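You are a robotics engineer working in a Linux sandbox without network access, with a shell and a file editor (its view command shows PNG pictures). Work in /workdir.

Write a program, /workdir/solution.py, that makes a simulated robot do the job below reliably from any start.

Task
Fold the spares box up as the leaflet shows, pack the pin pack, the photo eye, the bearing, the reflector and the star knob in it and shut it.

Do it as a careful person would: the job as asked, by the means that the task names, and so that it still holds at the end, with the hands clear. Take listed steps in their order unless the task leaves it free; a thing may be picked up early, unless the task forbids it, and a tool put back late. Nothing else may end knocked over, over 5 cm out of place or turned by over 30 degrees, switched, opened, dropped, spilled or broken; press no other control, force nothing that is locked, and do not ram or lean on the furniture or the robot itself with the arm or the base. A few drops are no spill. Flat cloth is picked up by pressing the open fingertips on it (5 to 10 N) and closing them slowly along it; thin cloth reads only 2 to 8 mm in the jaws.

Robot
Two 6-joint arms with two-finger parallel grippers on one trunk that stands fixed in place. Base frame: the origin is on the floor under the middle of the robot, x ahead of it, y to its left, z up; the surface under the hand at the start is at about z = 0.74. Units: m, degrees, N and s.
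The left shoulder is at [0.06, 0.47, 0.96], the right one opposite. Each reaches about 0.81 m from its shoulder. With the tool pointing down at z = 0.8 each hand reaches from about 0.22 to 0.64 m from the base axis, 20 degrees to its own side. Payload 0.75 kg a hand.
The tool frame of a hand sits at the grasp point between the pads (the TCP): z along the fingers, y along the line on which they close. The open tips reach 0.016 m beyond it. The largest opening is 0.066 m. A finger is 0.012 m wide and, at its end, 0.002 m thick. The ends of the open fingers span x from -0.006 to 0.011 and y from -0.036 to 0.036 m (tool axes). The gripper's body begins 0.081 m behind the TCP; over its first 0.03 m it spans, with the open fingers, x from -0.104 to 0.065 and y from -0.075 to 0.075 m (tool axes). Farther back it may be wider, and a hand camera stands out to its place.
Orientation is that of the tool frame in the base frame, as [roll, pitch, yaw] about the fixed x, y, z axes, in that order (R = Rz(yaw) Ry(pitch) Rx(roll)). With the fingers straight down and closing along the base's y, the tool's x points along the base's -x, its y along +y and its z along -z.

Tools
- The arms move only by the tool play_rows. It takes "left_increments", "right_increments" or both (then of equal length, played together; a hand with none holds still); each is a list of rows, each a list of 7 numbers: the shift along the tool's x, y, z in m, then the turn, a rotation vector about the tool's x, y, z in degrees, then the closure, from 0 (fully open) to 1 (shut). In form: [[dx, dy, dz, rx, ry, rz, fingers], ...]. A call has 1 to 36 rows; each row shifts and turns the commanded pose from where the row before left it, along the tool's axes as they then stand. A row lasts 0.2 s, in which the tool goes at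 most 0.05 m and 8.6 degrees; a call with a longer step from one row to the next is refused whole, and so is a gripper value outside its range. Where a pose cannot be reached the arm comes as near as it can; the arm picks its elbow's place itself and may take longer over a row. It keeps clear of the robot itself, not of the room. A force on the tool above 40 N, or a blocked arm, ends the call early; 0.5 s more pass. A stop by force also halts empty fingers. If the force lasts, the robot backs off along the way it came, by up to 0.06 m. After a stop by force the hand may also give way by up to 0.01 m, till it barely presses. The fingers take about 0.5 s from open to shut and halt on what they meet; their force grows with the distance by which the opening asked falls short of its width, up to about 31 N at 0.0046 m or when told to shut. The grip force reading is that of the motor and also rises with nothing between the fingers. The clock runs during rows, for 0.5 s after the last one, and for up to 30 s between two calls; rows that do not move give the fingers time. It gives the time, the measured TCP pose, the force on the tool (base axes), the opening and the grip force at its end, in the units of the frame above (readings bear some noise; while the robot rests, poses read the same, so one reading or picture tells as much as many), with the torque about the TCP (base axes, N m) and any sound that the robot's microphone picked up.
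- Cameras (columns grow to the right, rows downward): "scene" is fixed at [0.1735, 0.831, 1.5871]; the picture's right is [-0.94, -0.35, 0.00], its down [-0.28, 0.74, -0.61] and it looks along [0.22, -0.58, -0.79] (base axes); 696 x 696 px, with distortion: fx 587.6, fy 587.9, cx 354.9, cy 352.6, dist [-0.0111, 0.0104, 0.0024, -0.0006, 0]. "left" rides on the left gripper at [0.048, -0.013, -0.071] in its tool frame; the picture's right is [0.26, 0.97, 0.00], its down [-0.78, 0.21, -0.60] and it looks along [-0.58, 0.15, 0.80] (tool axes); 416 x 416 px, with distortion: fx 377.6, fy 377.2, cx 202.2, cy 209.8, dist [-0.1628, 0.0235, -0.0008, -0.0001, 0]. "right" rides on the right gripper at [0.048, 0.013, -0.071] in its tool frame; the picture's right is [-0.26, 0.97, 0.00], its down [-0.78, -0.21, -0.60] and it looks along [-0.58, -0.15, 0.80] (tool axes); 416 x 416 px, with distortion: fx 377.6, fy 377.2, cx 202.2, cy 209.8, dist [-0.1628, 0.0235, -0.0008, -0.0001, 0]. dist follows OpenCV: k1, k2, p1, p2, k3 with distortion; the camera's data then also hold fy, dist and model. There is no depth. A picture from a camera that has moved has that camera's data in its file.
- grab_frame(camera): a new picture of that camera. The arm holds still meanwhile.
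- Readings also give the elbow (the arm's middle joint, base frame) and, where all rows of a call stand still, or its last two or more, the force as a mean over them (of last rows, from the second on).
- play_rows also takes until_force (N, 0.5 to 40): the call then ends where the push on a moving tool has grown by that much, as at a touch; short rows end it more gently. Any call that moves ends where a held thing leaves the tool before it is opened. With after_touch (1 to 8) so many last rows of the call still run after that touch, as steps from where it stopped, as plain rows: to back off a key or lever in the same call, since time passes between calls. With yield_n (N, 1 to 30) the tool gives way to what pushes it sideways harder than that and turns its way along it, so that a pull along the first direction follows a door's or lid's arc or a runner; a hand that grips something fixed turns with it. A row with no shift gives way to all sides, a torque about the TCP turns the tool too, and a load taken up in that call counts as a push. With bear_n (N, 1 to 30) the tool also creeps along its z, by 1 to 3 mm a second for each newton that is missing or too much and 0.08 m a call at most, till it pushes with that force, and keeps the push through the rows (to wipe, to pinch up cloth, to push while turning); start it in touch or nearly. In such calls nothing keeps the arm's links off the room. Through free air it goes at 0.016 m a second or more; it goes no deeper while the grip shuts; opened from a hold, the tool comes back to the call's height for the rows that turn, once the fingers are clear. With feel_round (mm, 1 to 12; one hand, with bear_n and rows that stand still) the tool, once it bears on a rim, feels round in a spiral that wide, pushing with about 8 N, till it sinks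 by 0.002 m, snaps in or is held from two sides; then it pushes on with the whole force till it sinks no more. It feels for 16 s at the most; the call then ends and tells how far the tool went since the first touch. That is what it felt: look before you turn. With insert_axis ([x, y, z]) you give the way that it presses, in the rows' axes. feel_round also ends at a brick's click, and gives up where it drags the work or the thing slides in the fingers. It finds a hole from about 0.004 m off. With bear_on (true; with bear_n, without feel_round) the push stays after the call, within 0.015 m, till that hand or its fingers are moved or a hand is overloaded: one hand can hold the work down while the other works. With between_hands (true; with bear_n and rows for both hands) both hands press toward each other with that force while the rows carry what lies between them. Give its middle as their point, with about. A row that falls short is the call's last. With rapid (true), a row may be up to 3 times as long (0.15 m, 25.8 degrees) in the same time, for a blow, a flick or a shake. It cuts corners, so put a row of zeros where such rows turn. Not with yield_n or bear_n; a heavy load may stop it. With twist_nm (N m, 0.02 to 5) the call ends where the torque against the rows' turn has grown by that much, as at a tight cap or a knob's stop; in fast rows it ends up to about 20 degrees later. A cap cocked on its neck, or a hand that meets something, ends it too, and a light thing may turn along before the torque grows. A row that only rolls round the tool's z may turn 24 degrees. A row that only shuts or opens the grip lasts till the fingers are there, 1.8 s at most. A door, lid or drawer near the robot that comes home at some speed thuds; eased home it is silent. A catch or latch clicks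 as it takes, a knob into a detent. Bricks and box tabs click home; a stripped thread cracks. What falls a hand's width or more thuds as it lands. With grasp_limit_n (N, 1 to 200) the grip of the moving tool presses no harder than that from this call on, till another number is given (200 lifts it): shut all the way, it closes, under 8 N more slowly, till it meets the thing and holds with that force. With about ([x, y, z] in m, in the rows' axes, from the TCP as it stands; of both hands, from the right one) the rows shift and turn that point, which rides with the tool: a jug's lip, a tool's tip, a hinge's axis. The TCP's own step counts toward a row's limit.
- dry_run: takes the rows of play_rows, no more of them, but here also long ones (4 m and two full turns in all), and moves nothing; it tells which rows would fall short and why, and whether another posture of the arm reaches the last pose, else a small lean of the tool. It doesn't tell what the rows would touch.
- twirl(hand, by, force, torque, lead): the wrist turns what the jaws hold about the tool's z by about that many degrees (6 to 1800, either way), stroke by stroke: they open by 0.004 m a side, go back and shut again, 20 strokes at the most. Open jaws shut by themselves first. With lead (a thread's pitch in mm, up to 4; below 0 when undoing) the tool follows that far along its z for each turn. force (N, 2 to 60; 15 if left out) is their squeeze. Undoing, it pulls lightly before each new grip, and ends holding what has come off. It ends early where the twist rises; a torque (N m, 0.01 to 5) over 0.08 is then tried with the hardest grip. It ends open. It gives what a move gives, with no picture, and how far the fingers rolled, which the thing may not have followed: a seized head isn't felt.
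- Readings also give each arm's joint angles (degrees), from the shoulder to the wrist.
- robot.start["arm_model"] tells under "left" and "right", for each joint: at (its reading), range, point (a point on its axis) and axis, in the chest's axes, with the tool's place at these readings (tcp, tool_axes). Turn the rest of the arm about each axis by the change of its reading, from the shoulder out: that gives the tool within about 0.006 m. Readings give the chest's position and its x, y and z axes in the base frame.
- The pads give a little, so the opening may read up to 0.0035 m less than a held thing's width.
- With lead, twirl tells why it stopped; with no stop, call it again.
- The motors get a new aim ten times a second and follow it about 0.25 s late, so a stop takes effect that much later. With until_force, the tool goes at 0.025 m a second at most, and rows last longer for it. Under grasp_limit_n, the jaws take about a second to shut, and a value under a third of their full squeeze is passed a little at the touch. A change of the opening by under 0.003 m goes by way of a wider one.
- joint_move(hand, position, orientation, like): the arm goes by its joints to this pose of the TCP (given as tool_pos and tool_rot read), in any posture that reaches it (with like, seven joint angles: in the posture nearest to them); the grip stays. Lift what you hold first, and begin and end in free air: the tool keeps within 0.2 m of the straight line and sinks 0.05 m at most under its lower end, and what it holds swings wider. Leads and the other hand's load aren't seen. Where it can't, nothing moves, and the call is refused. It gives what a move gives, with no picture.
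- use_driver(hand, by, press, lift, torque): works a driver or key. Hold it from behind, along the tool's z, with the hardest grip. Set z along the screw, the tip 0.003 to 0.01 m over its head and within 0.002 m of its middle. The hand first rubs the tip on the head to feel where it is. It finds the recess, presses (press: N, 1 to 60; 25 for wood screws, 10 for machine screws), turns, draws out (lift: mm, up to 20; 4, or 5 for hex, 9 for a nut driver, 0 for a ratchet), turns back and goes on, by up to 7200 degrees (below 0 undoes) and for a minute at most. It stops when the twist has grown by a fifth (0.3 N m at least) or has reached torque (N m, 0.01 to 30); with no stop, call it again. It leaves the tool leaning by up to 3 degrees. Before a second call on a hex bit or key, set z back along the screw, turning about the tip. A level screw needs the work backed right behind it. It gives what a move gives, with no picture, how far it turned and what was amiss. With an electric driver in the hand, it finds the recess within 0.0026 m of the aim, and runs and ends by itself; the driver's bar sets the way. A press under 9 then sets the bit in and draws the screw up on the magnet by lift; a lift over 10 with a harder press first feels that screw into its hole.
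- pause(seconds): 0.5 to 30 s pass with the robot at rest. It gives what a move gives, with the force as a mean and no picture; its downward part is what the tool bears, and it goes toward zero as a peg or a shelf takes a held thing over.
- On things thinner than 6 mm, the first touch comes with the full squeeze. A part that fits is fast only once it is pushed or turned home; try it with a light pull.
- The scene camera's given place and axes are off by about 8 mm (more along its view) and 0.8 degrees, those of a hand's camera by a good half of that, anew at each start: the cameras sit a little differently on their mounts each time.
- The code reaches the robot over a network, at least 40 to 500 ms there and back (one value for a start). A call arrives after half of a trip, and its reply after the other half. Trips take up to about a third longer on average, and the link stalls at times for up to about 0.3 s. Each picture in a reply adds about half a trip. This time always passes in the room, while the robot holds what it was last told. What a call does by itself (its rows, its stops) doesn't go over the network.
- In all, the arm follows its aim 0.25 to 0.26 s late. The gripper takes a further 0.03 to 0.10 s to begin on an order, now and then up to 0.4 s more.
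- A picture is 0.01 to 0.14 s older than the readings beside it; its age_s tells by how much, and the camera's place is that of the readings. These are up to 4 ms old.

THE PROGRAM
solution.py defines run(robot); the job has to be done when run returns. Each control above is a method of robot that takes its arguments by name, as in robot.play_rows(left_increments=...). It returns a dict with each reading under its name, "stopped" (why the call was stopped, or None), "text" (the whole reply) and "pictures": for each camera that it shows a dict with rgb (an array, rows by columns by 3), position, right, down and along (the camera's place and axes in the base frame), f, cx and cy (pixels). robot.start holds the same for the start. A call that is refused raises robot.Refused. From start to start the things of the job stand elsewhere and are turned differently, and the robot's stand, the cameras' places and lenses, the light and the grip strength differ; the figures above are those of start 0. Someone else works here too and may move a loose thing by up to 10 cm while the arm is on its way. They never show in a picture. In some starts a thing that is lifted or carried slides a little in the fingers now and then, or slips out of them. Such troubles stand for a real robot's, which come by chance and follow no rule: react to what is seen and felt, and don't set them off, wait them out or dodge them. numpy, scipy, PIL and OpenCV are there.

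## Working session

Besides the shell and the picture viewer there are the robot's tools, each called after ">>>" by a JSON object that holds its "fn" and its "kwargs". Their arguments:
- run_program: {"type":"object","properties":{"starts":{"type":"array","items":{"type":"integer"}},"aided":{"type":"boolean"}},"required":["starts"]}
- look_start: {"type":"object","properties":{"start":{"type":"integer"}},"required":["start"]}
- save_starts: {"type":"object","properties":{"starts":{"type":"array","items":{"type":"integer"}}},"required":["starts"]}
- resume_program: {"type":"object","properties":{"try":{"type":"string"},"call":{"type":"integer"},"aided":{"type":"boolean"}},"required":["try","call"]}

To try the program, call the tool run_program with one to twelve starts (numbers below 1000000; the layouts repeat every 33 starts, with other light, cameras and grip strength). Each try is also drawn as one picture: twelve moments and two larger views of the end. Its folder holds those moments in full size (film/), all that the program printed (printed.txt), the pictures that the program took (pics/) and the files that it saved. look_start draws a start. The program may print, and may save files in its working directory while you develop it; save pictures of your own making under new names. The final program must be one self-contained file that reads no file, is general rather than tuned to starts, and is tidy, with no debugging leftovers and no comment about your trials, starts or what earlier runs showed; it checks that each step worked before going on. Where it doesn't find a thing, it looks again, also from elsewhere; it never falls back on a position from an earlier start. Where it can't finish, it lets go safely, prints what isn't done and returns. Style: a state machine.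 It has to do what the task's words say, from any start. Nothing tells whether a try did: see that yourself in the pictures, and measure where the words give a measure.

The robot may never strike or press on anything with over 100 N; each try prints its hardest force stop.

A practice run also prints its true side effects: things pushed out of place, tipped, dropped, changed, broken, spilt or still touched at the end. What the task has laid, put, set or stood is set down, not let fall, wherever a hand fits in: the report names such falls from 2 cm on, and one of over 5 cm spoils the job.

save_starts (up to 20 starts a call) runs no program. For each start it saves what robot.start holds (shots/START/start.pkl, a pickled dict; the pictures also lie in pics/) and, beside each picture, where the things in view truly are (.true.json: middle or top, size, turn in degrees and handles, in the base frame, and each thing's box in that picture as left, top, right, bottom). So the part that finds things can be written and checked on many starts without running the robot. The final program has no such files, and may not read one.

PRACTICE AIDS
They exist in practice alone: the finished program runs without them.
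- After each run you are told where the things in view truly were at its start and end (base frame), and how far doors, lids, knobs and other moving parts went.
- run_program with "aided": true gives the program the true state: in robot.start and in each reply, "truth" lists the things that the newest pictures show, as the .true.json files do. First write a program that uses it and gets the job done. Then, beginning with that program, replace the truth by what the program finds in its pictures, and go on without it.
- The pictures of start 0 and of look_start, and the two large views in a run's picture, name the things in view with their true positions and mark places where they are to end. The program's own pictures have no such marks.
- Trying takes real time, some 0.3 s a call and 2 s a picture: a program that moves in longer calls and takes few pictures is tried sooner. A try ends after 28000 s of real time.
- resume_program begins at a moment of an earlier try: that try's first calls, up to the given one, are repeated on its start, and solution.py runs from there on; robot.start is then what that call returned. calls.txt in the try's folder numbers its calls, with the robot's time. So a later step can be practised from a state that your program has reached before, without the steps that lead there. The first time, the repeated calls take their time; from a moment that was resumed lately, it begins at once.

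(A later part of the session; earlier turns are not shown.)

>>> {"fn": "run_program", "kwargs": {"starts": [66,67,68,69,71,72,73,75,76,77,78,85], "aided": true}}

```text
start 66: the program ran to its end; ended at 1129 s after 542 calls; force stops 0; side effects: none; picture: runs/069_start66/film.png
truly, at the start (base frame, m): spares box middle [0.439, 0.421, 0.741], turned -176.0 degrees; pin pack middle [0.587, -0.02, 0.751], turned 88.0 degrees; spares box inside top [0.439, 0.419, 0.743], turned -176.0 degrees; photo eye middle [0.301, 0.008, 0.75], turned 129.0 degrees; bearing middle [0.299, -0.185, 0.748], turned -128.0 degrees; reflector middle [0.555, 0.072, 0.748], turned -17.0 degrees; star knob middle [0.346, 0.077, 0.752], turned -86.0 degrees; spares box right back ear middle [0.336, 0.314, 0.741], turned to 0.0 degrees (shut 90.0, open 0.0); spares box right lid wing middle [0.352, 0.214, 0.741], turned to 0.0 degrees (shut 90.0, open 0.0); spares box back wall middle [0.445, 0.32, 0.741], turned to -0.0 degrees (shut 90.0, open 0.0); spares box lid middle [0.451, 0.223, 0.741], turned to 0.0 degrees (shut 90.0, open 0.0); spares box right side middle [0.33, 0.414, 0.741], turned to 0.0 degrees (shut 90.0, open 0.0); spares box lid flap middle [0.457, 0.131, 0.741], turned to 0.0 degrees (shut 90.0, open 0.0); spares box left back ear middle [0.554, 0.327, 0.741], turned to 0.0 degrees (shut 90.0, open 0.0); spares box left lid wing middle [0.55, 0.226, 0.741], turned to 0.0 degrees (shut 90.0, open 0.0); spares box right front ear middle [0.324, 0.519, 0.741], turned to -0.0 degrees (shut 90.0, open 0.0)
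truly, at the end (base frame, m): spares box middle [0.393, -0.008, 0.741], turned 4.0 degrees; pin pack middle [0.344, -0.008, 0.754], turned 94.0 degrees; spares box inside top [0.393, -0.006, 0.743], turned 4.0 degrees; photo eye middle [0.386, -0.019, 0.753], turned 91.0 degrees; bearing middle [0.436, -0.03, 0.751], turned -145.0 degrees; reflector middle [0.44, 0.024, 0.751], turned -87.0 degrees; star knob middle [0.391, 0.033, 0.755], turned -55.0 degrees; spares box wall top middle [0.398, -0.084, 0.787], turned to 79.9 degrees (shut 90.0, open 0.0); spares box left side middle [0.307, -0.014, 0.764], turned to 90.4 degrees (shut 90.0, open 0.0); spares box front wall middle [0.398, -0.087, 0.764], turned to 89.5 degrees (shut 90.0, open 0.0); spares box inner wall middle [0.398, -0.08, 0.766], turned to 99.0 degrees (shut 90.0, open 0.0); spares box left lid wing middle [0.313, -0.01, 0.766], turned to 95.9 degrees (shut 90.0, open 0.0); spares box lid middle [0.392, -0.002, 0.783], turned to 93.6 degrees (shut 90.0, open 0.0); spares box left back ear middle [0.327, 0.059, 0.764], turned to 100.8 degrees (shut 90.0, open 0.0); spares box right front ear middle [0.456, -0.08, 0.764], turned to 89.6 degrees (shut 90.0, open 0.0); spares box back wall middle [0.387, 0.071, 0.764], turned to 88.9 degrees (shut 90.0, open 0.0)
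truly, parts that move: spares box right back ear turns from 90 (shut) to 0 (open) degrees: 0 at the start, -63.1 to 172 on the way, 100.8 at the end; spares box right lid wing turns from 90 (shut) to 0 (open) degrees: 0 at the start, 0 to 167.2 on the way, 97 at the end; spares box back wall turns from 90 (shut) to 0 (open) degrees: -0 at the start, -0.5 to 91 on the way, 88.9 at the end; spares box lid turns from 90 (shut) to 0 (open) degrees: 0 at the start, -0.4 to 93.6 on the way, 93.6 at the end; spares box right side turns from 90 (shut) to 0 (open) degrees: 0 at the start, 0 to 155.9 on the way, 90 at the end; spares box lid flap turns from 90 (shut) to 0 (open) degrees: 0 at the start, 0 to 110.2 on the way, 86.4 at the end; spares box left back ear turns from 90 (shut) to 0 (open) degrees: 0 at the start, -45.2 to 172 on the way, 100.8 at the end; spares box left lid wing turns from 90 (shut) to 0 (open) degrees: 0 at the start, 0 to 164.2 on the way, 95.9 at the end
#542 The box is folded, packed and shut.
END #542 t=1129 real 1526s cpu 55s None {'survey': 1, 'calibrate': 2, 'make_room': 1, 'fold_sides': 11, 'clear_stand': 5, 'fold_front_ears': 5, 'lift_front': 2, 'roll_front': 2, 'fold_back_ears': 3, 'crease_lid': 10, 'raise_back': 3, 'pack': 6, 'shut': 1}

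start 67: the program ran to its end; ended at 1289 s after 650 calls; force stops 1, the hardest at 44 N; side effects: none; picture: runs/069_start67/film.png
truly, at the start (base frame, m): spares box middle [0.429, 0.36, 0.741], turned 48.0 degrees; pin pack middle [0.542, -0.042, 0.751], turned -145.0 degrees; spares box inside top [0.428, 0.361, 0.743], turned 48.0 degrees; photo eye middle [0.369, 0.0, 0.75], turned -64.0 degrees; bearing middle [0.393, 0.09, 0.748], turned 26.0 degrees; reflector middle [0.55, 0.062, 0.748], turned -120.0 degrees; star knob middle [0.269, 0.086, 0.752], turned 146.0 degrees; spares box left side middle [0.356, 0.279, 0.741], turned to 0.0 degrees (shut 90.0, open 0.0); spares box left back ear middle [0.281, 0.347, 0.741], turned to 0.0 degrees (shut 90.0, open 0.0); spares box back wall middle [0.354, 0.428, 0.741], turned to -0.0 degrees (shut 90.0, open 0.0); spares box left front ear middle [0.433, 0.209, 0.741], turned to -0.0 degrees (shut 90.0, open 0.0); spares box front wall middle [0.504, 0.291, 0.741], turned to -0.0 degrees (shut 90.0, open 0.0); spares box wall top middle [0.523, 0.274, 0.741], turned to -0.0 degrees (shut 90.0, open 0.0); spares box right side middle [0.503, 0.44, 0.741], turned to 0.0 degrees (shut 90.0, open 0.0); spares box left lid wing middle [0.214, 0.422, 0.741], turned to 0.0 degrees (shut 90.0, open 0.0); spares box inner wall middle [0.542, 0.256, 0.741], turned to 0.0 degrees (shut 90.0, open 0.0)
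truly, at the end (base frame, m): spares box middle [0.384, 0.006, 0.741], turned 3.0 degrees; pin pack middle [0.333, 0.0, 0.754], turned -86.0 degrees; spares box inside top [0.384, 0.008, 0.743], turned 3.0 degrees; photo eye middle [0.377, -0.013, 0.753], turned -93.0 degrees; bearing middle [0.427, -0.021, 0.751], turned 53.0 degrees; reflector middle [0.434, 0.034, 0.751], turned -87.0 degrees; star knob middle [0.378, 0.041, 0.755], turned 146.0 degrees; spares box wall top middle [0.388, -0.07, 0.787], turned to 81.3 degrees (shut 90.0, open 0.0); spares box front wall middle [0.388, -0.073, 0.764], turned to 89.4 degrees (shut 90.0, open 0.0); spares box inner wall middle [0.388, -0.066, 0.765], turned to 97.7 degrees (shut 90.0, open 0.0); spares box left side middle [0.298, 0.002, 0.764], turned to 90.2 degrees (shut 90.0, open 0.0); spares box left lid wing middle [0.304, 0.006, 0.766], turned to 97.2 degrees (shut 90.0, open 0.0); spares box left back ear middle [0.32, 0.075, 0.764], turned to 98.5 degrees (shut 90.0, open 0.0); spares box lid middle [0.384, 0.012, 0.783], turned to 94.0 degrees (shut 90.0, open 0.0); spares box right front ear middle [0.446, -0.067, 0.764], turned to 89.6 degrees (shut 90.0, open 0.0); inert cartridge middle [0.277, -0.585, 0.754], turned 3.0 degrees
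truly, parts that move: spares box left side turns from 90 (shut) to 0 (open) degrees: 0 at the start, 0 to 149.3 on the way, 90.2 at the end; spares box left back ear turns from 90 (shut) to 0 (open) degrees: 0 at the start, -39.8 to 172 on the way, 98.5 at the end; spares box back wall turns from 90 (shut) to 0 (open) degrees: -0 at the start, -0.5 to 91 on the way, 88.5 at the end; spares box left front ear turns from 90 (shut) to 0 (open) degrees: -0 at the start, -39.9 to 146.8 on the way, 89.6 at the end; spares box front wall turns from 90 (shut) to 0 (open) degrees: -0 at the start, -0.2 to 89.9 on the way, 89.4 at the end; spares box wall top turns from 90 (shut) to 0 (open) degrees: -0 at the start, -0 to 97.1 on the way, 81.3 at the end; spares box right side turns from 90 (shut) to 0 (open) degrees: 0 at the start, 0 to 153.1 on the way, 89.9 at the end; spares box left lid wing turns from 90 (shut) to 0 (open) degrees: 0 at the start, 0 to 166.2 on the way, 97.2 at the end
#275 folding in the front ears: there is no way to move the reflector
#650 The box is folded, packed and shut.
END #650 t=1289 real 1806s cpu 64s None {'survey': 1, 'calibrate': 2, 'make_room': 1, 'fold_sides': 17, 'clear_stand': 4, 'fold_front_ears': 8, 'lift_front': 2, 'roll_front': 2, 'fold_back_ears': 3, 'crease_lid': 11, 'raise_back': 3, 'pack': 6, 'shut': 1}

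start 68: the program ran to its end; ended at 1224 s after 621 calls; force stops 3, the hardest at 40 N; side effects: none; picture: runs/069_start68/film.png
truly, at the start (base frame, m): spares box middle [0.368, 0.387, 0.741], turned -2.0 degrees; pin pack middle [0.563, -0.045, 0.751], turned 57.0 degrees; spares box inside top [0.368, 0.388, 0.743], turned -2.0 degrees; photo eye middle [0.362, -0.099, 0.75], turned 10.0 degrees; bearing middle [0.375, 0.086, 0.748], turned 12.0 degrees; reflector middle [0.52, 0.165, 0.748], turned 9.0 degrees; star knob middle [0.475, 0.026, 0.752], turned 130.0 degrees; inert cartridge middle [0.395, -0.635, 0.754], turned 3.0 degrees; inert cartridge middle [0.361, -0.635, 0.754], turned 3.0 degrees; inert cartridge middle [0.429, -0.635, 0.754], turned 3.0 degrees; grooved rubber pad middle [0.395, -0.635, 0.745], turned -90.0 degrees; inert cartridge middle [0.463, -0.635, 0.754], turned 3.0 degrees; pierced side plate middle [0.55, -0.69, 0.825], turned 0.0 degrees; pierced side plate middle [0.6, -0.69, 0.825], turned 0.0 degrees; short wooden tray middle [0.395, -0.81, 0.751], turned -90.0 degrees; slotted plate stand middle [0.575, -0.69, 0.754], turned -90.0 degrees
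truly, at the end (base frame, m): spares box middle [0.384, -0.013, 0.741], turned -3.0 degrees; pin pack middle [0.332, -0.014, 0.754], turned 89.0 degrees; spares box inside top [0.384, -0.011, 0.743], turned -3.0 degrees; photo eye middle [0.373, -0.03, 0.753], turned 82.0 degrees; bearing middle [0.421, -0.046, 0.751], turned 41.0 degrees; reflector middle [0.434, 0.012, 0.751], turned -94.0 degrees; star knob middle [0.38, 0.024, 0.755], turned 138.0 degrees; spares box wall top middle [0.38, -0.088, 0.787], turned to 80.8 degrees (shut 90.0, open 0.0); spares box front wall middle [0.38, -0.092, 0.764], turned to 89.4 degrees (shut 90.0, open 0.0); spares box inner wall middle [0.38, -0.085, 0.765], turned to 98.2 degrees (shut 90.0, open 0.0); spares box left side middle [0.298, -0.008, 0.764], turned to 90.7 degrees (shut 90.0, open 0.0); spares box left lid wing middle [0.304, -0.005, 0.767], turned to 96.4 degrees (shut 90.0, open 0.0); spares box right front ear middle [0.438, -0.091, 0.764], turned to 89.6 degrees (shut 90.0, open 0.0); spares box lid middle [0.384, -0.006, 0.784], turned to 93.2 degrees (shut 90.0, open 0.0); spares box left back ear middle [0.326, 0.062, 0.764], turned to 100.0 degrees (shut 90.0, open 0.0); spares box back wall middle [0.388, 0.067, 0.764], turned to 88.6 degrees (shut 90.0, open 0.0)
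truly, parts that move: spares box left front ear turns from 90 (shut) to 0 (open) degrees: -0 at the start, -68.8 to 146.5 on the way, 89.6 at the end; spares box left side turns from 90 (shut) to 0 (open) degrees: -0 at the start, -0 to 157.7 on the way, 90.7 at the end; spares box inner wall turns from 90 (shut) to 0 (open) degrees: 0 at the start, 0 to 110 on the way, 98.2 at the end; spares box wall top turns from 90 (shut) to 0 (open) degrees: -0 at the start, -0.1 to 97.9 on the way, 80.8 at the end; spares box front wall turns from 90 (shut) to 0 (open) degrees: -0 at the start, -0.2 to 90.5 on the way, 89.4 at the end; spares box left back ear turns from 90 (shut) to 0 (open) degrees: 0 at the start, -68.8 to 172 on the way, 100 at the end; spares box back wall turns from 90 (shut) to 0 (open) degrees: -0 at the start, -0.2 to 91.4 on the way, 88.6 at the end; spares box right front ear turns from 90 (shut) to 0 (open) degrees: -0 at the start, -51.9 to 150.3 on the way, 89.6 at the end
#21 matching the hands to the cameras: the right camera does not see the box well
#126 folding up the sides: stopped in row 3 (left hand): the force on the tool passed its limit at 40 N (the readin
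#178 folding up the sides: stopped in row 2 (left hand): the force on the tool passed its limit at 40 N (the readin
#194 folding up the sides: stopped in row 2 (left hand): the force on the tool passed its limit at 40 N (the readin
#621 The box is folded, packed and shut.
END #621 t=1224 real 1684s cpu 64s None {'survey': 1, 'calibrate': 3, 'make_room': 1, 'fold_sides': 13, 'clear_stand': 7, 'fold_front_ears': 4, 'lift_front': 2, 'roll_front': 2, 'fold_back_ears': 3, 'crease_lid': 11, 'raise_back': 3, 'pack': 6, 'shut': 1}

start 69: the program ran to its end; ended at 1264 s after 582 calls; force stops 0; side effects: none; picture: runs/069_start69/film.png
truly, at the start (base frame, m): spares box middle [0.397, 0.281, 0.741], turned -20.0 degrees; pin pack middle [0.423, -0.139, 0.751], turned -86.0 degrees; spares box inside top [0.398, 0.283, 0.743], turned -20.0 degrees; photo eye middle [0.506, -0.061, 0.75], turned -136.0 degrees; bearing middle [0.578, -0.204, 0.748], turned 11.0 degrees; reflector middle [0.572, 0.019, 0.748], turned -24.0 degrees; star knob middle [0.427, 0.003, 0.752], turned -128.0 degrees; spares box front wall middle [0.362, 0.186, 0.741], turned to -0.0 degrees (shut 90.0, open 0.0); spares box wall top middle [0.354, 0.161, 0.741], turned to -0.0 degrees (shut 90.0, open 0.0); spares box inner wall middle [0.345, 0.138, 0.741], turned to 0.0 degrees (shut 90.0, open 0.0); spares box left front ear middle [0.259, 0.221, 0.741], turned to -0.0 degrees (shut 90.0, open 0.0); spares box right front ear middle [0.464, 0.146, 0.741], turned to -0.0 degrees (shut 90.0, open 0.0); spares box left side middle [0.295, 0.319, 0.741], turned to 0.0 degrees (shut 90.0, open 0.0); spares box right side middle [0.5, 0.244, 0.741], turned to 0.0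 degrees (shut 90.0, open 0.0); spares box back wall middle [0.432, 0.377, 0.741], turned to -0.0 degrees (shut 90.0, open 0.0); spares box left back ear middle [0.33, 0.414, 0.741], turned to 0.0 degrees (shut 90.0, open 0.0)
truly, at the end (base frame, m): spares box middle [0.402, -0.015, 0.741], turned 1.0 degrees; pin pack middle [0.348, -0.014, 0.754], turned -90.0 degrees; spares box inside top [0.402, -0.013, 0.743], turned 1.0 degrees; photo eye middle [0.394, -0.039, 0.753], turned -92.0 degrees; bearing middle [0.445, -0.045, 0.751], turned 75.0 degrees; reflector middle [0.451, 0.014, 0.751], turned -88.0 degrees; star knob middle [0.399, 0.022, 0.755], turned -88.0 degrees; spares box wall top middle [0.404, -0.091, 0.787], turned to 80.3 degrees (shut 90.0, open 0.0); spares box left side middle [0.316, -0.017, 0.764], turned to 90.9 degrees (shut 90.0, open 0.0); spares box front wall middle [0.404, -0.094, 0.764], turned to 89.4 degrees (shut 90.0, open 0.0); spares box inner wall middle [0.404, -0.087, 0.765], turned to 98.7 degrees (shut 90.0, open 0.0); spares box left lid wing middle [0.323, -0.013, 0.766], turned to 99.8 degrees (shut 90.0, open 0.0); spares box left back ear middle [0.339, 0.055, 0.764], turned to 100.5 degrees (shut 90.0, open 0.0); spares box lid middle [0.402, -0.008, 0.783], turned to 93.9 degrees (shut 90.0, open 0.0); spares box back wall middle [0.4, 0.065, 0.764], turned to 88.7 degrees (shut 90.0, open 0.0); spares box right front ear middle [0.462, -0.089, 0.764], turned to 89.6 degrees (shut 90.0, open 0.0)
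truly, parts that move: spares box front wall turns from 90 (shut) to 0 (open) degrees: -0 at the start, -0.2 to 90 on the way, 89.4 at the end; spares box wall top turns from 90 (shut) to 0 (open) degrees: -0 at the start, -0 to 97.7 on the way, 80.3 at the end; spares box inner wall turns from 90 (shut) to 0 (open) degrees: 0 at the start, 0 to 109.8 on the way, 98.7 at the end; spares box left front ear turns from 90 (shut) to 0 (open) degrees: -0 at the start, -52.6 to 146.2 on the way, 89.6 at the end; spares box right front ear turns from 90 (shut) to 0 (open) degrees: -0 at the start, -34 to 154.3 on the way, 89.6 at the end; spares box left side turns from 90 (shut) to 0 (open) degrees: 0 at the start, 0 to 152.8 on the way, 90.9 at the end; spares box right side turns from 90 (shut) to 0 (open) degrees: 0 at the start, 0 to 150 on the way, 89.9 at the end; spares box back wall turns from 90 (shut) to 0 (open) degrees: -0 at the start, -0.3 to 91 on the way, 88.7 at the end
#582 The box is folded, packed and shut.
END #582 t=1264 real 1701s cpu 55s None {'survey': 1, 'calibrate': 2, 'make_room': 1, 'fold_sides': 9, 'clear_stand': 3, 'fold_front_ears': 6, 'lift_front': 2, 'roll_front': 2, 'fold_back_ears': 3, 'crease_lid': 16, 'raise_back': 3, 'pack': 6, 'shut': 1}

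start 71: the program ran to its end; ended at 1234 s after 578 calls; force stops 2, the hardest at 40 N; side effects: none; picture: runs/069_start71/film.png
truly, at the start (base frame, m): spares box middle [0.39, 0.252, 0.741], turned -12.0 degrees; pin pack middle [0.293, -0.069, 0.751], turned 50.0 degrees; spares box inside top [0.39, 0.253, 0.743], turned -12.0 degrees; photo eye middle [0.428, 0.016, 0.75], turned 73.0 degrees; bearing middle [0.51, 0.016, 0.748], turned -91.0 degrees; reflector middle [0.452, -0.184, 0.748], turned -18.0 degrees; star knob middle [0.42, -0.085, 0.752], turned 73.0 degrees; spares box front wall middle [0.368, 0.152, 0.741], turned to -0.0 degrees (shut 90.0, open 0.0); spares box wall top middle [0.363, 0.127, 0.741], turned to -0.0 degrees (shut 90.0, open 0.0); spares box left front ear middle [0.261, 0.173, 0.741], turned to -0.0 degrees (shut 90.0, open 0.0); spares box inner wall middle [0.357, 0.102, 0.741], turned to 0.0 degrees (shut 90.0, open 0.0); spares box left side middle [0.283, 0.275, 0.741], turned to 0.0 degrees (shut 90.0, open 0.0); spares box right front ear middle [0.474, 0.127, 0.741], turned to -0.0 degrees (shut 90.0, open 0.0); spares box right side middle [0.497, 0.228, 0.741], turned to 0.0 degrees (shut 90.0, open 0.0); spares box back wall middle [0.411, 0.351, 0.741], turned to -0.0 degrees (shut 90.0, open 0.0); spares box left back ear middle [0.305, 0.373, 0.741], turned to 0.0 degrees (shut 90.0, open 0.0)
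truly, at the end (base frame, m): spares box middle [0.377, -0.011, 0.741], turned 2.0 degrees; inert cartridge middle [0.379, -0.785, 0.754], turned 3.0 degrees; inert cartridge middle [0.413, -0.785, 0.754], turned 3.0 degrees; grooved rubber pad middle [0.345, -0.785, 0.745], turned -90.0 degrees; spares box wall top middle [0.379, -0.087, 0.787], turned to 81.6 degrees (shut 90.0, open 0.0); spares box front wall middle [0.38, -0.09, 0.764], turned to 89.4 degrees (shut 90.0, open 0.0)
truly, parts that move: spares box front wall turns from 90 (shut) to 0 (open) degrees: -0 at the start, -0.2 to 90 on the way, 89.4 at the end; spares box wall top turns from 90 (shut) to 0 (open) degrees: -0 at the start, -0.1 to 97.6 on the way, 81.6 at the end; spares box left front ear turns from 90 (shut) to 0 (open) degrees: -0 at the start, -63.9 to 143.2 on the way, 89.6 at the end; spares box inner wall turns from 90 (shut) to 0 (open) degrees: 0 at the start, 0 to 109.7 on the way, 97.4 at the end; spares box left side turns from 90 (shut) to 0 (open) degrees: 0 at the start, 0 to 156.1 on the way, 91 at the end; spares box right front ear turns from 90 (shut) to 0 (open) degrees: -0 at the start, -48.5 to 150.1 on the way, 89.6 at the end; spares box right side turns from 90 (shut) to 0 (open) degrees: 0 at the start, 0 to 151.7 on the way, 89.9 at the end; spares box back wall turns from 90 (shut) to 0 (open) degrees: -0 at the start, -0.3 to 91 on the way, 88.5 at the end
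#175 folding in the front ears: there is no way to move the reflector
#578 The box is folded, packed and shut.
END #578 t=1233 real 1673s cpu 58s None {'survey': 1, 'calibrate': 2, 'make_room': 2, 'fold_sides': 10, 'clear_stand': 4, 'fold_front_ears': 7, 'lift_front': 2, 'roll_front': 2, 'fold_back_ears': 3, 'crease_lid': 12, 'raise_back': 3, 'pack': 8, 'shut': 1}

start 72: the program ran to its end; ended at 1531 s after 662 calls; force stops 1, the hardest at 40 N; side effects: none; picture: runs/069_start72/film.png
truly, at the start (base frame, m): spares box middle [0.335, 0.202, 0.741], turned 12.0 degrees; pin pack middle [0.364, -0.047, 0.751], turned -42.0 degrees; spares box inside top [0.335, 0.204, 0.743], turned 12.0 degrees; photo eye middle [0.297, -0.21, 0.75], turned -80.0 degrees; bearing middle [0.461, -0.095, 0.748], turned 41.0 degrees; reflector middle [0.551, -0.054, 0.748], turned -83.0 degrees; star knob middle [0.436, -0.239, 0.752], turned 146.0 degrees; spares box front wall middle [0.357, 0.102, 0.741], turned to -0.0 degrees (shut 90.0, open 0.0); spares box wall top middle [0.363, 0.077, 0.741], turned to -0.0 degrees (shut 90.0, open 0.0); spares box inner wall middle [0.368, 0.052, 0.741], turned to 0.0 degrees (shut 90.0, open 0.0); spares box left front ear middle [0.251, 0.077, 0.741], turned to -0.0 degrees (shut 90.0, open 0.0); spares box left side middle [0.229, 0.178, 0.741], turned to 0.0 degrees (shut 90.0, open 0.0); spares box right front ear middle [0.464, 0.124, 0.741], turned to -0.0 degrees (shut 90.0, open 0.0); spares box right side middle [0.442, 0.225, 0.741], turned to 0.0 degrees (shut 90.0, open 0.0); spares box back wall middle [0.313, 0.301, 0.741], turned to -0.0 degrees (shut 90.0, open 0.0); spares box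 left back ear middle [0.207, 0.277, 0.741], turned to 0.0 degrees (shut 90.0, open 0.0)
truly, at the end (base frame, m): spares box middle [0.401, -0.002, 0.742], turned 9.0 degrees; pin pack middle [0.539, -0.235, 0.751], turned -154.0 degrees; spares box inside top [0.401, 0.0, 0.743], turned 9.0 degrees; photo eye middle [0.31, -0.26, 0.75], turned -83.0 degrees; bearing middle [0.564, -0.14, 0.748], turned 31.0 degrees; reflector middle [0.581, -0.054, 0.748], turned -139.0 degrees; star knob middle [0.436, -0.239, 0.752], turned 146.0 degrees; spares box left lid wing middle [0.291, 0.184, 0.758], turned to 101.1 degrees (shut 90.0, open 0.0); spares box left back ear middle [0.33, 0.059, 0.764], turned to 100.3 degrees (shut 90.0, open 0.0); spares box lid flap middle [0.355, 0.285, 0.742], turned to 0.8 degrees (shut 90.0, open 0.0); spares box left side middle [0.316, -0.015, 0.764], turned to 90.9 degrees (shut 90.0, open 0.0); spares box lid middle [0.37, 0.194, 0.741], turned to 0.0 degrees (shut 90.0, open 0.0); spares box back wall middle [0.385, 0.099, 0.742], turned to -0.0 degrees (shut 90.0, open 0.0); spares box wall top middle [0.414, -0.077, 0.787], turned to 80.4 degrees (shut 90.0, open 0.0); spares box front wall middle [0.414, -0.08, 0.764], turned to 89.4 degrees (shut 90.0, open 0.0); spares box inner wall middle [0.413, -0.073, 0.765], turned to 98.5 degrees (shut 90.0, open 0.0)
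truly, parts that move: spares box front wall turns from 90 (shut) to 0 (open) degrees: -0 at the start, -0.2 to 90 on the way, 89.4 at the end; spares box wall top turns from 90 (shut) to 0 (open) degrees: -0 at the start, -0.1 to 97.7 on the way, 80.4 at the end; spares box inner wall turns from 90 (shut) to 0 (open) degrees: 0 at the start, -0.1 to 109.6 on the way, 98.5 at the end; spares box left front ear turns from 90 (shut) to 0 (open) degrees: -0 at the start, -61.5 to 151.8 on the way, 89.6 at the end; spares box left side turns from 90 (shut) to 0 (open) degrees: 0 at the start, 0 to 155.5 on the way, 90.9 at the end; spares box right front ear turns from 90 (shut) to 0 (open) degrees: -0 at the start, -58.5 to 154 on the way, 89.6 at the end; spares box right side turns from 90 (shut) to 0 (open) degrees: 0 at the start, 0 to 154.4 on the way, 90.2 at the end; spares box back wall turns from 90 (shut) to 0 (open) degrees: -0 at the start, -0.4 to 0.3 on the way, -0 at the end
#174 folding in the front ears: the photo eye is not rightly in the fingers
#659 Not done: creasing the wings and the flap, raising the back wall, packing the parts, shutting the lid.
END #662 t=1531 real 2091s cpu 74s crease_lid {'survey': 1, 'calibrate': 2, 'make_room': 2, 'fold_sides': 13, 'clear_stand': 1, 'fold_front_ears': 7, 'lift_front': 2, 'roll_front': 2, 'fold_back_ears': 3, 'crease_lid': 33}

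start 73: the program ran to its end; ended at 1057 s after 543 calls; force stops 1, the hardest at 40 N; side effects: none; picture: runs/069_start73/film.png
truly, at the start (base frame, m): spares box middle [0.463, 0.306, 0.741], turned 20.0 degrees; pin pack middle [0.358, 0.054, 0.751], turned 65.0 degrees; spares box inside top [0.463, 0.308, 0.743], turned 20.0 degrees; photo eye middle [0.53, -0.134, 0.75], turned 162.0 degrees; bearing middle [0.476, -0.002, 0.748], turned 134.0 degrees; reflector middle [0.552, 0.105, 0.748], turned 156.0 degrees; star knob middle [0.447, -0.08, 0.752], turned -62.0 degrees; inert cartridge middle [0.361, -0.735, 0.754], turned 3.0 degrees; inert cartridge middle [0.395, -0.735, 0.754], turned 3.0 degrees; inert cartridge middle [0.327, -0.735, 0.754], turned 3.0 degrees; inert cartridge middle [0.429, -0.735, 0.754], turned 3.0 degrees; grooved rubber pad middle [0.395, -0.735, 0.745], turned -90.0 degrees; inert cartridge middle [0.463, -0.735, 0.754], turned 3.0 degrees; pierced side plate middle [0.55, -0.79, 0.825], turned 0.0 degrees; pierced side plate middle [0.6, -0.79, 0.825], turned 0.0 degrees; spares box left side middle [0.36, 0.27, 0.741], turned to 0.0 degrees (shut 90.0, open 0.0)
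truly, at the end (base frame, m): spares box middle [0.391, -0.019, 0.741], turned 1.0 degrees; pin pack middle [0.339, -0.02, 0.754], turned 90.0 degrees; spares box inside top [0.391, -0.018, 0.743], turned 1.0 degrees; photo eye middle [0.378, -0.042, 0.753], turned -99.0 degrees; bearing middle [0.431, -0.051, 0.751], turned 145.0 degrees; reflector middle [0.44, 0.007, 0.751], turned 91.0 degrees; star knob middle [0.39, 0.017, 0.755], turned -17.0 degrees; spares box left back ear middle [0.329, 0.051, 0.764], turned to 99.7 degrees (shut 90.0, open 0.0); spares box left side middle [0.304, -0.02, 0.764], turned to 90.6 degrees (shut 90.0, open 0.0); spares box left lid wing middle [0.311, -0.016, 0.767], turned to 96.6 degrees (shut 90.0, open 0.0); spares box wall top middle [0.391, -0.095, 0.787], turned to 80.1 degrees (shut 90.0, open 0.0); spares box front wall middle [0.391, -0.099, 0.764], turned to 89.5 degrees (shut 90.0, open 0.0); spares box inner wall middle [0.391, -0.092, 0.766], turned to 98.9 degrees (shut 90.0, open 0.0); spares box back wall middle [0.39, 0.06, 0.764], turned to 88.6 degrees (shut 90.0, open 0.0); spares box lid middle [0.391, -0.013, 0.784], turned to 93.1 degrees (shut 90.0, open 0.0); spares box right front ear middle [0.449, -0.095, 0.764], turned to 89.6 degrees (shut 90.0, open 0.0)
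truly, parts that move: spares box left side turns from 90 (shut) to 0 (open) degrees: 0 at the start, 0 to 156.5 on the way, 90.6 at the end; spares box left back ear turns from 90 (shut) to 0 (open) degrees: 0 at the start, -64.8 to 172 on the way, 99.7 at the end; spares box left front ear turns from 90 (shut) to 0 (open) degrees: -0 at the start, -64.8 to 144.9 on the way, 89.6 at the end; spares box left lid wing turns from 90 (shut) to 0 (open) degrees: 0 at the start, 0 to 165.4 on the way, 96.6 at the end; spares box back wall turns from 90 (shut) to 0 (open) degrees: -0 at the start, -0.5 to 91 on the way, 88.6 at the end; spares box front wall turns from 90 (shut) to 0 (open) degrees: -0 at the start, -0.2 to 90 on the way, 89.5 at the end; spares box wall top turns from 90 (shut) to 0 (open) degrees: -0 at the start, -0.1 to 97.3 on the way, 80.1 at the end; spares box right side turns from 90 (shut) to 0 (open) degrees: 0 at the start, 0 to 150.2 on the way, 89.9 at the end
#543 The box is folded, packed and shut.
END #543 t=1057 real 1498s cpu 52s None {'survey': 1, 'calibrate': 2, 'make_room': 2, 'fold_sides': 11, 'clear_stand': 4, 'fold_front_ears': 5, 'lift_front': 2, 'roll_front': 2, 'fold_back_ears': 3, 'crease_lid': 10, 'raise_back': 3, 'pack': 6, 'shut': 1}

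start 75: the program ran to its end; ended at 1341 s after 735 calls; force stops 0; side effects: none; picture: runs/069_start75/film.png
truly, at the start (base frame, m): spares box middle [0.413, 0.278, 0.741], turned 33.0 degrees; pin pack middle [0.576, 0.044, 0.751], turned -67.0 degrees; spares box inside top [0.412, 0.28, 0.743], turned 33.0 degrees; photo eye middle [0.584, -0.082, 0.75], turned 4.0 degrees; bearing middle [0.47, -0.212, 0.748], turned 121.0 degrees; reflector middle [0.382, -0.074, 0.748], turned 55.0 degrees; star knob middle [0.302, 0.014, 0.752], turned -14.0 degrees; spares box left side middle [0.321, 0.22, 0.741], turned to 0.0 degrees (shut 90.0, open 0.0); spares box left front ear middle [0.377, 0.132, 0.741], turned to -0.0 degrees (shut 90.0, open 0.0); spares box left back ear middle [0.267, 0.305, 0.741], turned to 0.0 degrees (shut 90.0, open 0.0); spares box front wall middle [0.468, 0.193, 0.741], turned to -0.0 degrees (shut 90.0, open 0.0); spares box wall top middle [0.482, 0.171, 0.741], turned to -0.0 degrees (shut 90.0, open 0.0); spares box inner wall middle [0.495, 0.149, 0.741], turned to 0.0 degrees (shut 90.0, open 0.0); spares box back wall middle [0.358, 0.364, 0.741], turned to -0.0 degrees (shut 90.0, open 0.0); spares box left lid wing middle [0.221, 0.394, 0.741], turned to 0.0 degrees (shut 90.0, open 0.0); spares box right side middle [0.505, 0.337, 0.741], turned to 0.0 degrees (shut 90.0, open 0.0)
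truly, at the end (base frame, m): spares box middle [0.371, -0.004, 0.741], turned 2.0 degrees; pin pack middle [0.322, -0.003, 0.754], turned -88.0 degrees; spares box inside top [0.371, -0.002, 0.743], turned 2.0 degrees; photo eye middle [0.362, -0.013, 0.753], turned 83.0 degrees; bearing middle [0.413, -0.031, 0.751], turned 149.0 degrees; reflector middle [0.394, -0.258, 0.748], turned 36.0 degrees; star knob middle [0.418, -0.334, 0.752], turned -86.0 degrees; spares box left lid wing middle [0.286, 0.147, 0.839], turned to 100.4 degrees (shut 90.0, open 0.0); spares box left front ear middle [0.316, -0.082, 0.763], turned to 89.6 degrees (shut 90.0, open 0.0); spares box lid flap middle [0.362, 0.208, 0.896], turned to 53.7 degrees (shut 90.0, open 0.0); spares box wall top middle [0.374, -0.08, 0.787], turned to 80.5 degrees (shut 90.0, open 0.0); spares box front wall middle [0.374, -0.083, 0.764], turned to 89.4 degrees (shut 90.0, open 0.0); spares box inner wall middle [0.374, -0.076, 0.765], turned to 98.4 degrees (shut 90.0, open 0.0); spares box left side middle [0.285, -0.007, 0.764], turned to 91.1 degrees (shut 90.0, open 0.0); spares box lid middle [0.364, 0.16, 0.825], turned to 4.0 degrees (shut 90.0, open 0.0); spares box left back ear middle [0.307, 0.065, 0.763], turned to 100.2 degrees (shut 90.0, open 0.0)
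truly, parts that move: spares box left side turns from 90 (shut) to 0 (open) degrees: 0 at the start, 0 to 156.2 on the way, 91.1 at the end; spares box left front ear turns from 90 (shut) to 0 (open) degrees: -0 at the start, -64 to 147.6 on the way, 89.6 at the end; spares box left back ear turns from 90 (shut) to 0 (open) degrees: 0 at the start, -64 to 172 on the way, 100.2 at the end; spares box front wall turns from 90 (shut) to 0 (open) degrees: -0 at the start, -0.2 to 90 on the way, 89.4 at the end; spares box wall top turns from 90 (shut) to 0 (open) degrees: -0 at the start, -0.1 to 97.5 on the way, 80.5 at the end; spares box inner wall turns from 90 (shut) to 0 (open) degrees: 0 at the start, -0.1 to 109.8 on the way, 98.4 at the end; spares box back wall turns from 90 (shut) to 0 (open) degrees: -0 at the start, -0.2 to 91 on the way, 42.3 at the end; spares box left lid wing turns from 90 (shut) to 0 (open) degrees: 0 at the start, 0 to 168.4 on the way, 100.4 at the end
#547 packing the parts: the box is not as it was
#565 packing the parts: the box is not as it was
#583 packing the parts: the box is not as it was
#601 packing the parts: the box is not as it was
#619 packing the parts: the box is not as it was
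#637 packing the parts: the box is not as it was
#655 packing the parts: the box is not as it was
#673 packing the parts: the box is not as it was
#691 packing the parts: the box is not as it was
#709 packing the parts: the box is not as it was
#727 packing the parts: the box is not as it was
#727 Not done: packing the parts, shutting the lid.
END #735 t=1341 real 1822s cpu 70s pack {'survey': 1, 'calibrate': 2, 'make_room': 1, 'fold_sides': 13, 'clear_stand': 5, 'fold_front_ears': 5, 'lift_front': 2, 'roll_front': 2, 'fold_back_ears': 3, 'crease_lid': 13, 'raise_back': 3, 'pack': 14}

start 76: the program ran to its end; ended at 1167 s after 619 calls; force stops 0; side effects: none; picture: runs/069_start76/film.png
truly, at the start (base frame, m): spares box middle [0.405, 0.284, 0.741], turned 56.0 degrees; pin pack middle [0.302, 0.092, 0.751], turned -173.0 degrees; spares box inside top [0.404, 0.285, 0.743], turned 56.0 degrees; photo eye middle [0.432, -0.182, 0.75], turned -62.0 degrees; bearing middle [0.612, -0.069, 0.748], turned 176.0 degrees; reflector middle [0.299, 0.006, 0.748], turned 99.0 degrees; star knob middle [0.461, -0.096, 0.752], turned -143.0 degrees; spares box back wall middle [0.321, 0.341, 0.741], turned to -0.0 degrees (shut 90.0, open 0.0); spares box right side middle [0.467, 0.374, 0.741], turned to -0.0 degrees (shut 90.0, open 0.0); spares box right back ear middle [0.384, 0.431, 0.741], turned to 0.0 degrees (shut 90.0, open 0.0); spares box left side middle [0.344, 0.194, 0.741], turned to 0.0 degrees (shut 90.0, open 0.0); spares box front wall middle [0.489, 0.226, 0.741], turned to -0.0 degrees (shut 90.0, open 0.0); spares box left back ear middle [0.26, 0.251, 0.741], turned to 0.0 degrees (shut 90.0, open 0.0); spares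 box wall top middle [0.511, 0.211, 0.741], turned to -0.0 degrees (shut 90.0, open 0.0); spares box right front ear middle [0.553, 0.314, 0.741], turned to -0.0 degrees (shut 90.0, open 0.0); spares box lid middle [0.242, 0.396, 0.741], turned to -0.0 degrees (shut 90.0, open 0.0)
truly, at the end (base frame, m): spares box middle [0.393, -0.019, 0.741], turned -4.0 degrees; spares box wall top middle [0.388, -0.094, 0.787], turned to 80.0 degrees (shut 90.0, open 0.0); spares box front wall middle [0.388, -0.098, 0.764], turned to 89.5 degrees (shut 90.0, open 0.0); spares box inner wall middle [0.389, -0.091, 0.766], turned to 99.0 degrees (shut 90.0, open 0.0); spares box lid flap middle [0.389, -0.087, 0.764], turned to 86.7 degrees (shut 90.0, open 0.0); spares box left side middle [0.307, -0.013, 0.764], turned to 90.3 degrees (shut 90.0, open 0.0); spares box left lid wing middle [0.313, -0.01, 0.767], turned to 93.0 degrees (shut 90.0, open 0.0); spares box lid middle [0.394, -0.012, 0.784], turned to 93.2 degrees (shut 90.0, open 0.0); spares box right lid wing middle [0.473, -0.02, 0.767], turned to 97.2 degrees (shut 90.0, open 0.0); spares box right side middle [0.48, -0.024, 0.764], turned to 89.9 degrees (shut 90.0, open 0.0); spares box back wall middle [0.398, 0.061, 0.764], turned to 88.5 degrees (shut 90.0, open 0.0)
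truly, parts that move: spares box back wall turns from 90 (shut) to 0 (open) degrees: -0 at the start, -0.4 to 91.4 on the way, 88.5 at the end; spares box right side turns from 90 (shut) to 0 (open) degrees: -0 at the start, -0 to 154.9 on the way, 89.9 at the end; spares box right back ear turns from 90 (shut) to 0 (open) degrees: 0 at the start, -59.6 to 172 on the way, 98.4 at the end; spares box left side turns from 90 (shut) to 0 (open) degrees: 0 at the start, 0 to 153.8 on the way, 90.3 at the end; spares box front wall turns from 90 (shut) to 0 (open) degrees: -0 at the start, -0.2 to 90.4 on the way, 89.5 at the end; spares box left back ear turns from 90 (shut) to 0 (open) degrees: 0 at the start, -55.4 to 172 on the way, 111 at the end; spares box wall top turns from 90 (shut) to 0 (open) degrees: -0 at the start, -0.1 to 97.7 on the way, 80 at the end; spares box right front ear turns from 90 (shut) to 0 (open) degrees: -0 at the start, -59.6 to 149.6 on the way, 90.7 at the end
#619 The box is folded, packed and shut.
END #619 t=1167 real 1673s cpu 63s None {'survey': 1, 'calibrate': 2, 'make_room': 1, 'fold_sides': 10, 'clear_stand': 4, 'fold_front_ears': 6, 'lift_front': 2, 'roll_front': 4, 'fold_back_ears': 3, 'crease_lid': 14, 'raise_back': 3, 'pack': 6, 'shut': 1}

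start 77: the program ran to its end; ended at 1095 s after 557 calls; force stops 0; side effects: none; picture: runs/069_start77/film.png
truly, at the start (base frame, m): spares box middle [0.34, 0.234, 0.741], turned 7.0 degrees; pin pack middle [0.343, -0.052, 0.751], turned 172.0 degrees; spares box inside top [0.34, 0.235, 0.743], turned 7.0 degrees; photo eye middle [0.372, -0.308, 0.75], turned 64.0 degrees; bearing middle [0.595, -0.253, 0.748], turned 72.0 degrees; reflector middle [0.337, -0.169, 0.748], turned -147.0 degrees; star knob middle [0.467, 0.023, 0.752], turned -123.0 degrees; spares box inner wall middle [0.359, 0.082, 0.741], turned to 0.0 degrees (shut 90.0, open 0.0); spares box wall top middle [0.356, 0.107, 0.741], turned to -0.0 degrees (shut 90.0, open 0.0); spares box front wall middle [0.353, 0.133, 0.741], turned to -0.0 degrees (shut 90.0, open 0.0); spares box left front ear middle [0.245, 0.116, 0.741], turned to -0.0 degrees (shut 90.0, open 0.0); spares box right front ear middle [0.461, 0.144, 0.741], turned to -0.0 degrees (shut 90.0, open 0.0); spares box left side middle [0.232, 0.22, 0.741], turned to 0.0 degrees (shut 90.0, open 0.0); spares box right side middle [0.448, 0.247, 0.741], turned to 0.0 degrees (shut 90.0, open 0.0); spares box back wall middle [0.327, 0.335, 0.741], turned to -0.0 degrees (shut 90.0, open 0.0); spares box left back ear middle [0.219, 0.32, 0.741], turned to 0.0 degrees (shut 90.0, open 0.0)
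truly, at the end (base frame, m): spares box middle [0.394, 0.001, 0.741], turned -3.0 degrees; spares box wall top middle [0.39, -0.075, 0.787], turned to 79.3 degrees (shut 90.0, open 0.0); spares box front wall middle [0.39, -0.078, 0.764], turned to 89.5 degrees (shut 90.0, open 0.0); spares box inner wall middle [0.39, -0.071, 0.766], turned to 99.6 degrees (shut 90.0, open 0.0); spares box lid flap middle [0.391, -0.067, 0.763], turned to 86.1 degrees (shut 90.0, open 0.0); spares box left side middle [0.308, 0.006, 0.764], turned to 91.2 degrees (shut 90.0, open 0.0); spares box left lid wing middle [0.315, 0.01, 0.767], turned to 96.4 degrees (shut 90.0, open 0.0); spares box back wall middle [0.399, 0.081, 0.764], turned to 88.4 degrees (shut 90.0, open 0.0); spares box lid middle [0.395, 0.007, 0.784], turned to 93.8 degrees (shut 90.0, open 0.0); spares box right back ear middle [0.46, 0.07, 0.764], turned to 97.4 degrees (shut 90.0, open 0.0); spares box right lid wing middle [0.474, 0.001, 0.767], turned to 98.0 degrees (shut 90.0, open 0.0); spares box right side middle [0.481, -0.003, 0.764], turned to 89.9 degrees (shut 90.0, open 0.0)
truly, parts that move: spares box inner wall turns from 90 (shut) to 0 (open) degrees: 0 at the start, 0 to 109.4 on the way, 99.6 at the end; spares box wall top turns from 90 (shut) to 0 (open) degrees: -0 at the start, -0.1 to 97.6 on the way, 79.3 at the end; spares box front wall turns from 90 (shut) to 0 (open) degrees: -0 at the start, -0.2 to 90.3 on the way, 89.5 at the end; spares box left front ear turns from 90 (shut) to 0 (open) degrees: -0 at the start, -65.6 to 144.3 on the way, 89.6 at the end; spares box right front ear turns from 90 (shut) to 0 (open) degrees: -0 at the start, -63.5 to 147.5 on the way,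 89.9 at the end; spares box left side turns from 90 (shut) to 0 (open) degrees: 0 at the start, 0 to 156.8 on the way, 91.2 at the end; spares box right side turns from 90 (shut) to 0 (open) degrees: 0 at the start, 0 to 156.3 on the way, 89.9 at the end; spares box back wall turns from 90 (shut) to 0 (open) degrees: -0 at the start, -0.2 to 91.2 on the way, 88.4 at the end
#557 The box is folded, packed and shut.
END #557 t=1095 real 1530s cpu 59s None {'survey': 1, 'calibrate': 2, 'make_room': 1, 'fold_sides': 11, 'clear_stand': 3, 'fold_front_ears': 5, 'lift_front': 2, 'roll_front': 3, 'fold_back_ears': 3, 'crease_lid': 13, 'raise_back': 3, 'pack': 6, 'shut': 1}

start 78: the program ran to its end; ended at 1473 s after 626 calls; force stops 2, the hardest at 40 N; side effects: none; picture: runs/069_start78/film.png
truly, at the start (base frame, m): spares box middle [0.31, 0.341, 0.741], turned 25.0 degrees; pin pack middle [0.54, 0.111, 0.751], turned -94.0 degrees; spares box inside top [0.309, 0.342, 0.743], turned 25.0 degrees; photo eye middle [0.587, -0.012, 0.75], turned 10.0 degrees; bearing middle [0.399, 0.002, 0.748], turned -115.0 degrees; reflector middle [0.364, 0.106, 0.748], turned 176.0 degrees; star knob middle [0.484, -0.111, 0.752], turned -79.0 degrees; spares box right side middle [0.409, 0.388, 0.741], turned to 0.0 degrees (shut 90.0, open 0.0); spares box right back ear middle [0.365, 0.479, 0.741], turned to 0.0 degrees (shut 90.0, open 0.0); spares box back wall middle [0.266, 0.433, 0.741], turned to -0.0 degrees (shut 90.0, open 0.0); spares box right front ear middle [0.453, 0.294, 0.741], turned to -0.0 degrees (shut 90.0, open 0.0); spares box right lid wing middle [0.313, 0.565, 0.741], turned to 0.0 degrees (shut 90.0, open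 0.0); spares box front wall middle [0.354, 0.249, 0.741], turned to -0.0 degrees (shut 90.0, open 0.0); spares box lid middle [0.225, 0.52, 0.741], turned to -0.0 degrees (shut 90.0, open 0.0); spares box wall top middle [0.365, 0.226, 0.741], turned to -0.0 degrees (shut 90.0, open 0.0); spares box left side middle [0.211, 0.294, 0.741], turned to 0.0 degrees (shut 90.0, open 0.0)
truly, at the end (base frame, m): spares box middle [0.393, -0.01, 0.741], turned 2.0 degrees; pin pack middle [0.339, -0.013, 0.754], turned -88.0 degrees; spares box inside top [0.393, -0.008, 0.743], turned 2.0 degrees; photo eye middle [0.385, -0.025, 0.753], turned 88.0 degrees; bearing middle [0.435, -0.042, 0.751], turned -106.0 degrees; reflector middle [0.444, 0.017, 0.751], turned 92.0 degrees; star knob middle [0.39, 0.029, 0.755], turned -30.0 degrees; spares box wall top middle [0.396, -0.086, 0.787], turned to 80.2 degrees (shut 90.0, open 0.0); spares box left back ear middle [0.33, 0.059, 0.764], turned to 99.3 degrees (shut 90.0, open 0.0); spares box front wall middle [0.396, -0.089, 0.764], turned to 89.4 degrees (shut 90.0, open 0.0); spares box left side middle [0.307, -0.013, 0.764], turned to 90.0 degrees (shut 90.0, open 0.0); spares box inner wall middle [0.396, -0.082, 0.766], turned to 98.8 degrees (shut 90.0, open 0.0); spares box left lid wing middle [0.314, -0.009, 0.767], turned to 100.5 degrees (shut 90.0, open 0.0); spares box back wall middle [0.391, 0.069, 0.764], turned to 88.7 degrees (shut 90.0, open 0.0); spares box lid middle [0.393, -0.004, 0.784], turned to 93.6 degrees (shut 90.0, open 0.0); spares box right front ear middle [0.454, -0.084, 0.764], turned to 89.6 degrees (shut 90.0, open 0.0)
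truly, parts that move: spares box right side turns from 90 (shut) to 0 (open) degrees: 0 at the start, 0 to 150.8 on the way, 89.9 at the end; spares box right back ear turns from 90 (shut) to 0 (open) degrees: 0 at the start, -45.4 to 172 on the way, 99.3 at the end; spares box back wall turns from 90 (shut) to 0 (open) degrees: -0 at the start, -0.2 to 91 on the way, 88.7 at the end; spares box right front ear turns from 90 (shut) to 0 (open) degrees: -0 at the start, -45.4 to 152.2 on the way, 89.6 at the end; spares box right lid wing turns from 90 (shut) to 0 (open) degrees: 0 at the start, 0 to 165.9 on the way, 96.5 at the end; spares box front wall turns from 90 (shut) to 0 (open) degrees: -0 at the start, -0.2 to 90 on the way, 89.4 at the end; spares box lid turns from 90 (shut) to 0 (open) degrees: -0 at the start, -0.8 to 93.6 on the way, 93.6 at the end; spares box wall top turns from 90 (shut) to 0 (open) degrees: -0 at the start, -0.1 to 97.7 on the way, 80.2 at the end
#86 folding up the sides: the reflector is not rightly in the fingers
#134 folding up the sides: stopped in row 9 (left hand): the force on the tool passed its limit at 40 N (the readin
#222 folding in the front ears: the box is not as it was
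#493 raising the back wall: the flap is not in the fingers
#626 The box is folded, packed and shut.
END #626 t=1472 real 1950s cpu 63s None {'survey': 1, 'calibrate': 2, 'make_room': 1, 'fold_sides': 13, 'clear_stand': 3, 'fold_front_ears': 8, 'lift_front': 2, 'roll_front': 2, 'fold_back_ears': 3, 'crease_lid': 13, 'raise_back': 4, 'pack': 6, 'shut': 1}

start 85: the program ran to its end; ended at 1059 s after 684 calls; force stops 0; side effects: none; picture: runs/069_start85/film.png
truly, at the start (base frame, m): spares box middle [0.475, 0.309, 0.741], turned 49.0 degrees; pin pack middle [0.308, -0.049, 0.751], turned 70.0 degrees; spares box inside top [0.474, 0.31, 0.743], turned 49.0 degrees; photo eye middle [0.418, -0.16, 0.75], turned 166.0 degrees; bearing middle [0.4, 0.001, 0.748], turned 81.0 degrees; reflector middle [0.498, -0.082, 0.748], turned 93.0 degrees; star knob middle [0.578, -0.026, 0.752], turned 65.0 degrees; spares box left side middle [0.404, 0.226, 0.741], turned to 0.0 degrees (shut 90.0, open 0.0); spares box left back ear middle [0.328, 0.292, 0.741], turned to 0.0 degrees (shut 90.0, open 0.0); spares box left front ear middle [0.484, 0.159, 0.741], turned to -0.0 degrees (shut 90.0, open 0.0); spares box left lid wing middle [0.258, 0.364, 0.741], turned to 0.0 degrees (shut 90.0, open 0.0); spares box back wall middle [0.398, 0.375, 0.741], turned to -0.0 degrees (shut 90.0, open 0.0); spares box front wall middle [0.553, 0.243, 0.741], turned to -0.0 degrees (shut 90.0, open 0.0); spares box wall top middle [0.572, 0.226, 0.741], turned to -0.0 degrees (shut 90.0, open 0.0); spares box lid middle [0.324, 0.438, 0.741], turned to -0.0 degrees (shut 90.0, open 0.0); spares box inner wall middle [0.592, 0.21, 0.741], turned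 to 0.0 degrees (shut 90.0, open 0.0)
truly, at the end (base frame, m): spares box middle [0.468, 0.33, 0.741], turned 48.0 degrees; pin pack middle [0.308, -0.049, 0.751], turned 70.0 degrees; spares box inside top [0.467, 0.331, 0.743], turned 48.0 degrees; photo eye middle [0.418, -0.16, 0.75], turned 166.0 degrees; bearing middle [0.4, 0.001, 0.748], turned 81.0 degrees; reflector middle [0.498, -0.082, 0.748], turned 93.0 degrees; star knob middle [0.578, -0.026, 0.752], turned 65.0 degrees; spares box left back ear middle [0.331, 0.328, 0.764], turned to -10.8 degrees (shut 90.0, open 0.0); spares box left lid wing middle [0.252, 0.39, 0.742], turned to 0.0 degrees (shut 90.0, open 0.0); spares box left side middle [0.41, 0.264, 0.764], turned to 86.0 degrees (shut 90.0, open 0.0); spares box lid middle [0.321, 0.462, 0.742], turned to -0.0 degrees (shut 90.0, open 0.0); spares box back wall middle [0.393, 0.398, 0.742], turned to 0.0 degrees (shut 90.0, open 0.0); spares box lid flap middle [0.252, 0.524, 0.741], turned to 0.0 degrees (shut 90.0, open 0.0); spares box left front ear middle [0.483, 0.191, 0.764], turned to -10.8 degrees (shut 90.0, open 0.0)
truly, parts that move: spares box left side turns from 90 (shut) to 0 (open) degrees: 0 at the start, 0 to 145.9 on the way, 86 at the end; spares box left back ear turns from 90 (shut) to 0 (open) degrees: 0 at the start, -27.6 to 0.6 on the way, -10.8 at the end; spares box left front ear turns from 90 (shut) to 0 (open) degrees: -0 at the start, -27.6 to 0.5 on the way, -10.8 at the end; spares box left lid wing turns from 90 (shut) to 0 (open) degrees: 0 at the start, 0 to 0.1 on the way, 0 at the end; spares box back wall turns from 90 (shut) to 0 (open) degrees: -0 at the start, -0 to 0.2 on the way, 0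 at the end; spares box front wall turns from 90 (shut) to 0 (open) degrees: -0 at the start, -0 to 0.2 on the way, 0 at the end; spares box wall top turns from 90 (shut) to 0 (open) degrees: -0 at the start, -0 to -0 on the way, 0 at the end; spares box lid turns from 90 (shut) to 0 (open) degrees: -0 at the start, -0.1 to -0 on the way, -0 at the end
#681 Not done: folding up the sides, making room for the folded box, folding in the front ears, lifting the front w
END #684 t=1059 real 1451s cpu 43s fold_sides {'survey': 1, 'calibrate': 2, 'make_room': 1, 'fold_sides': 46}
```

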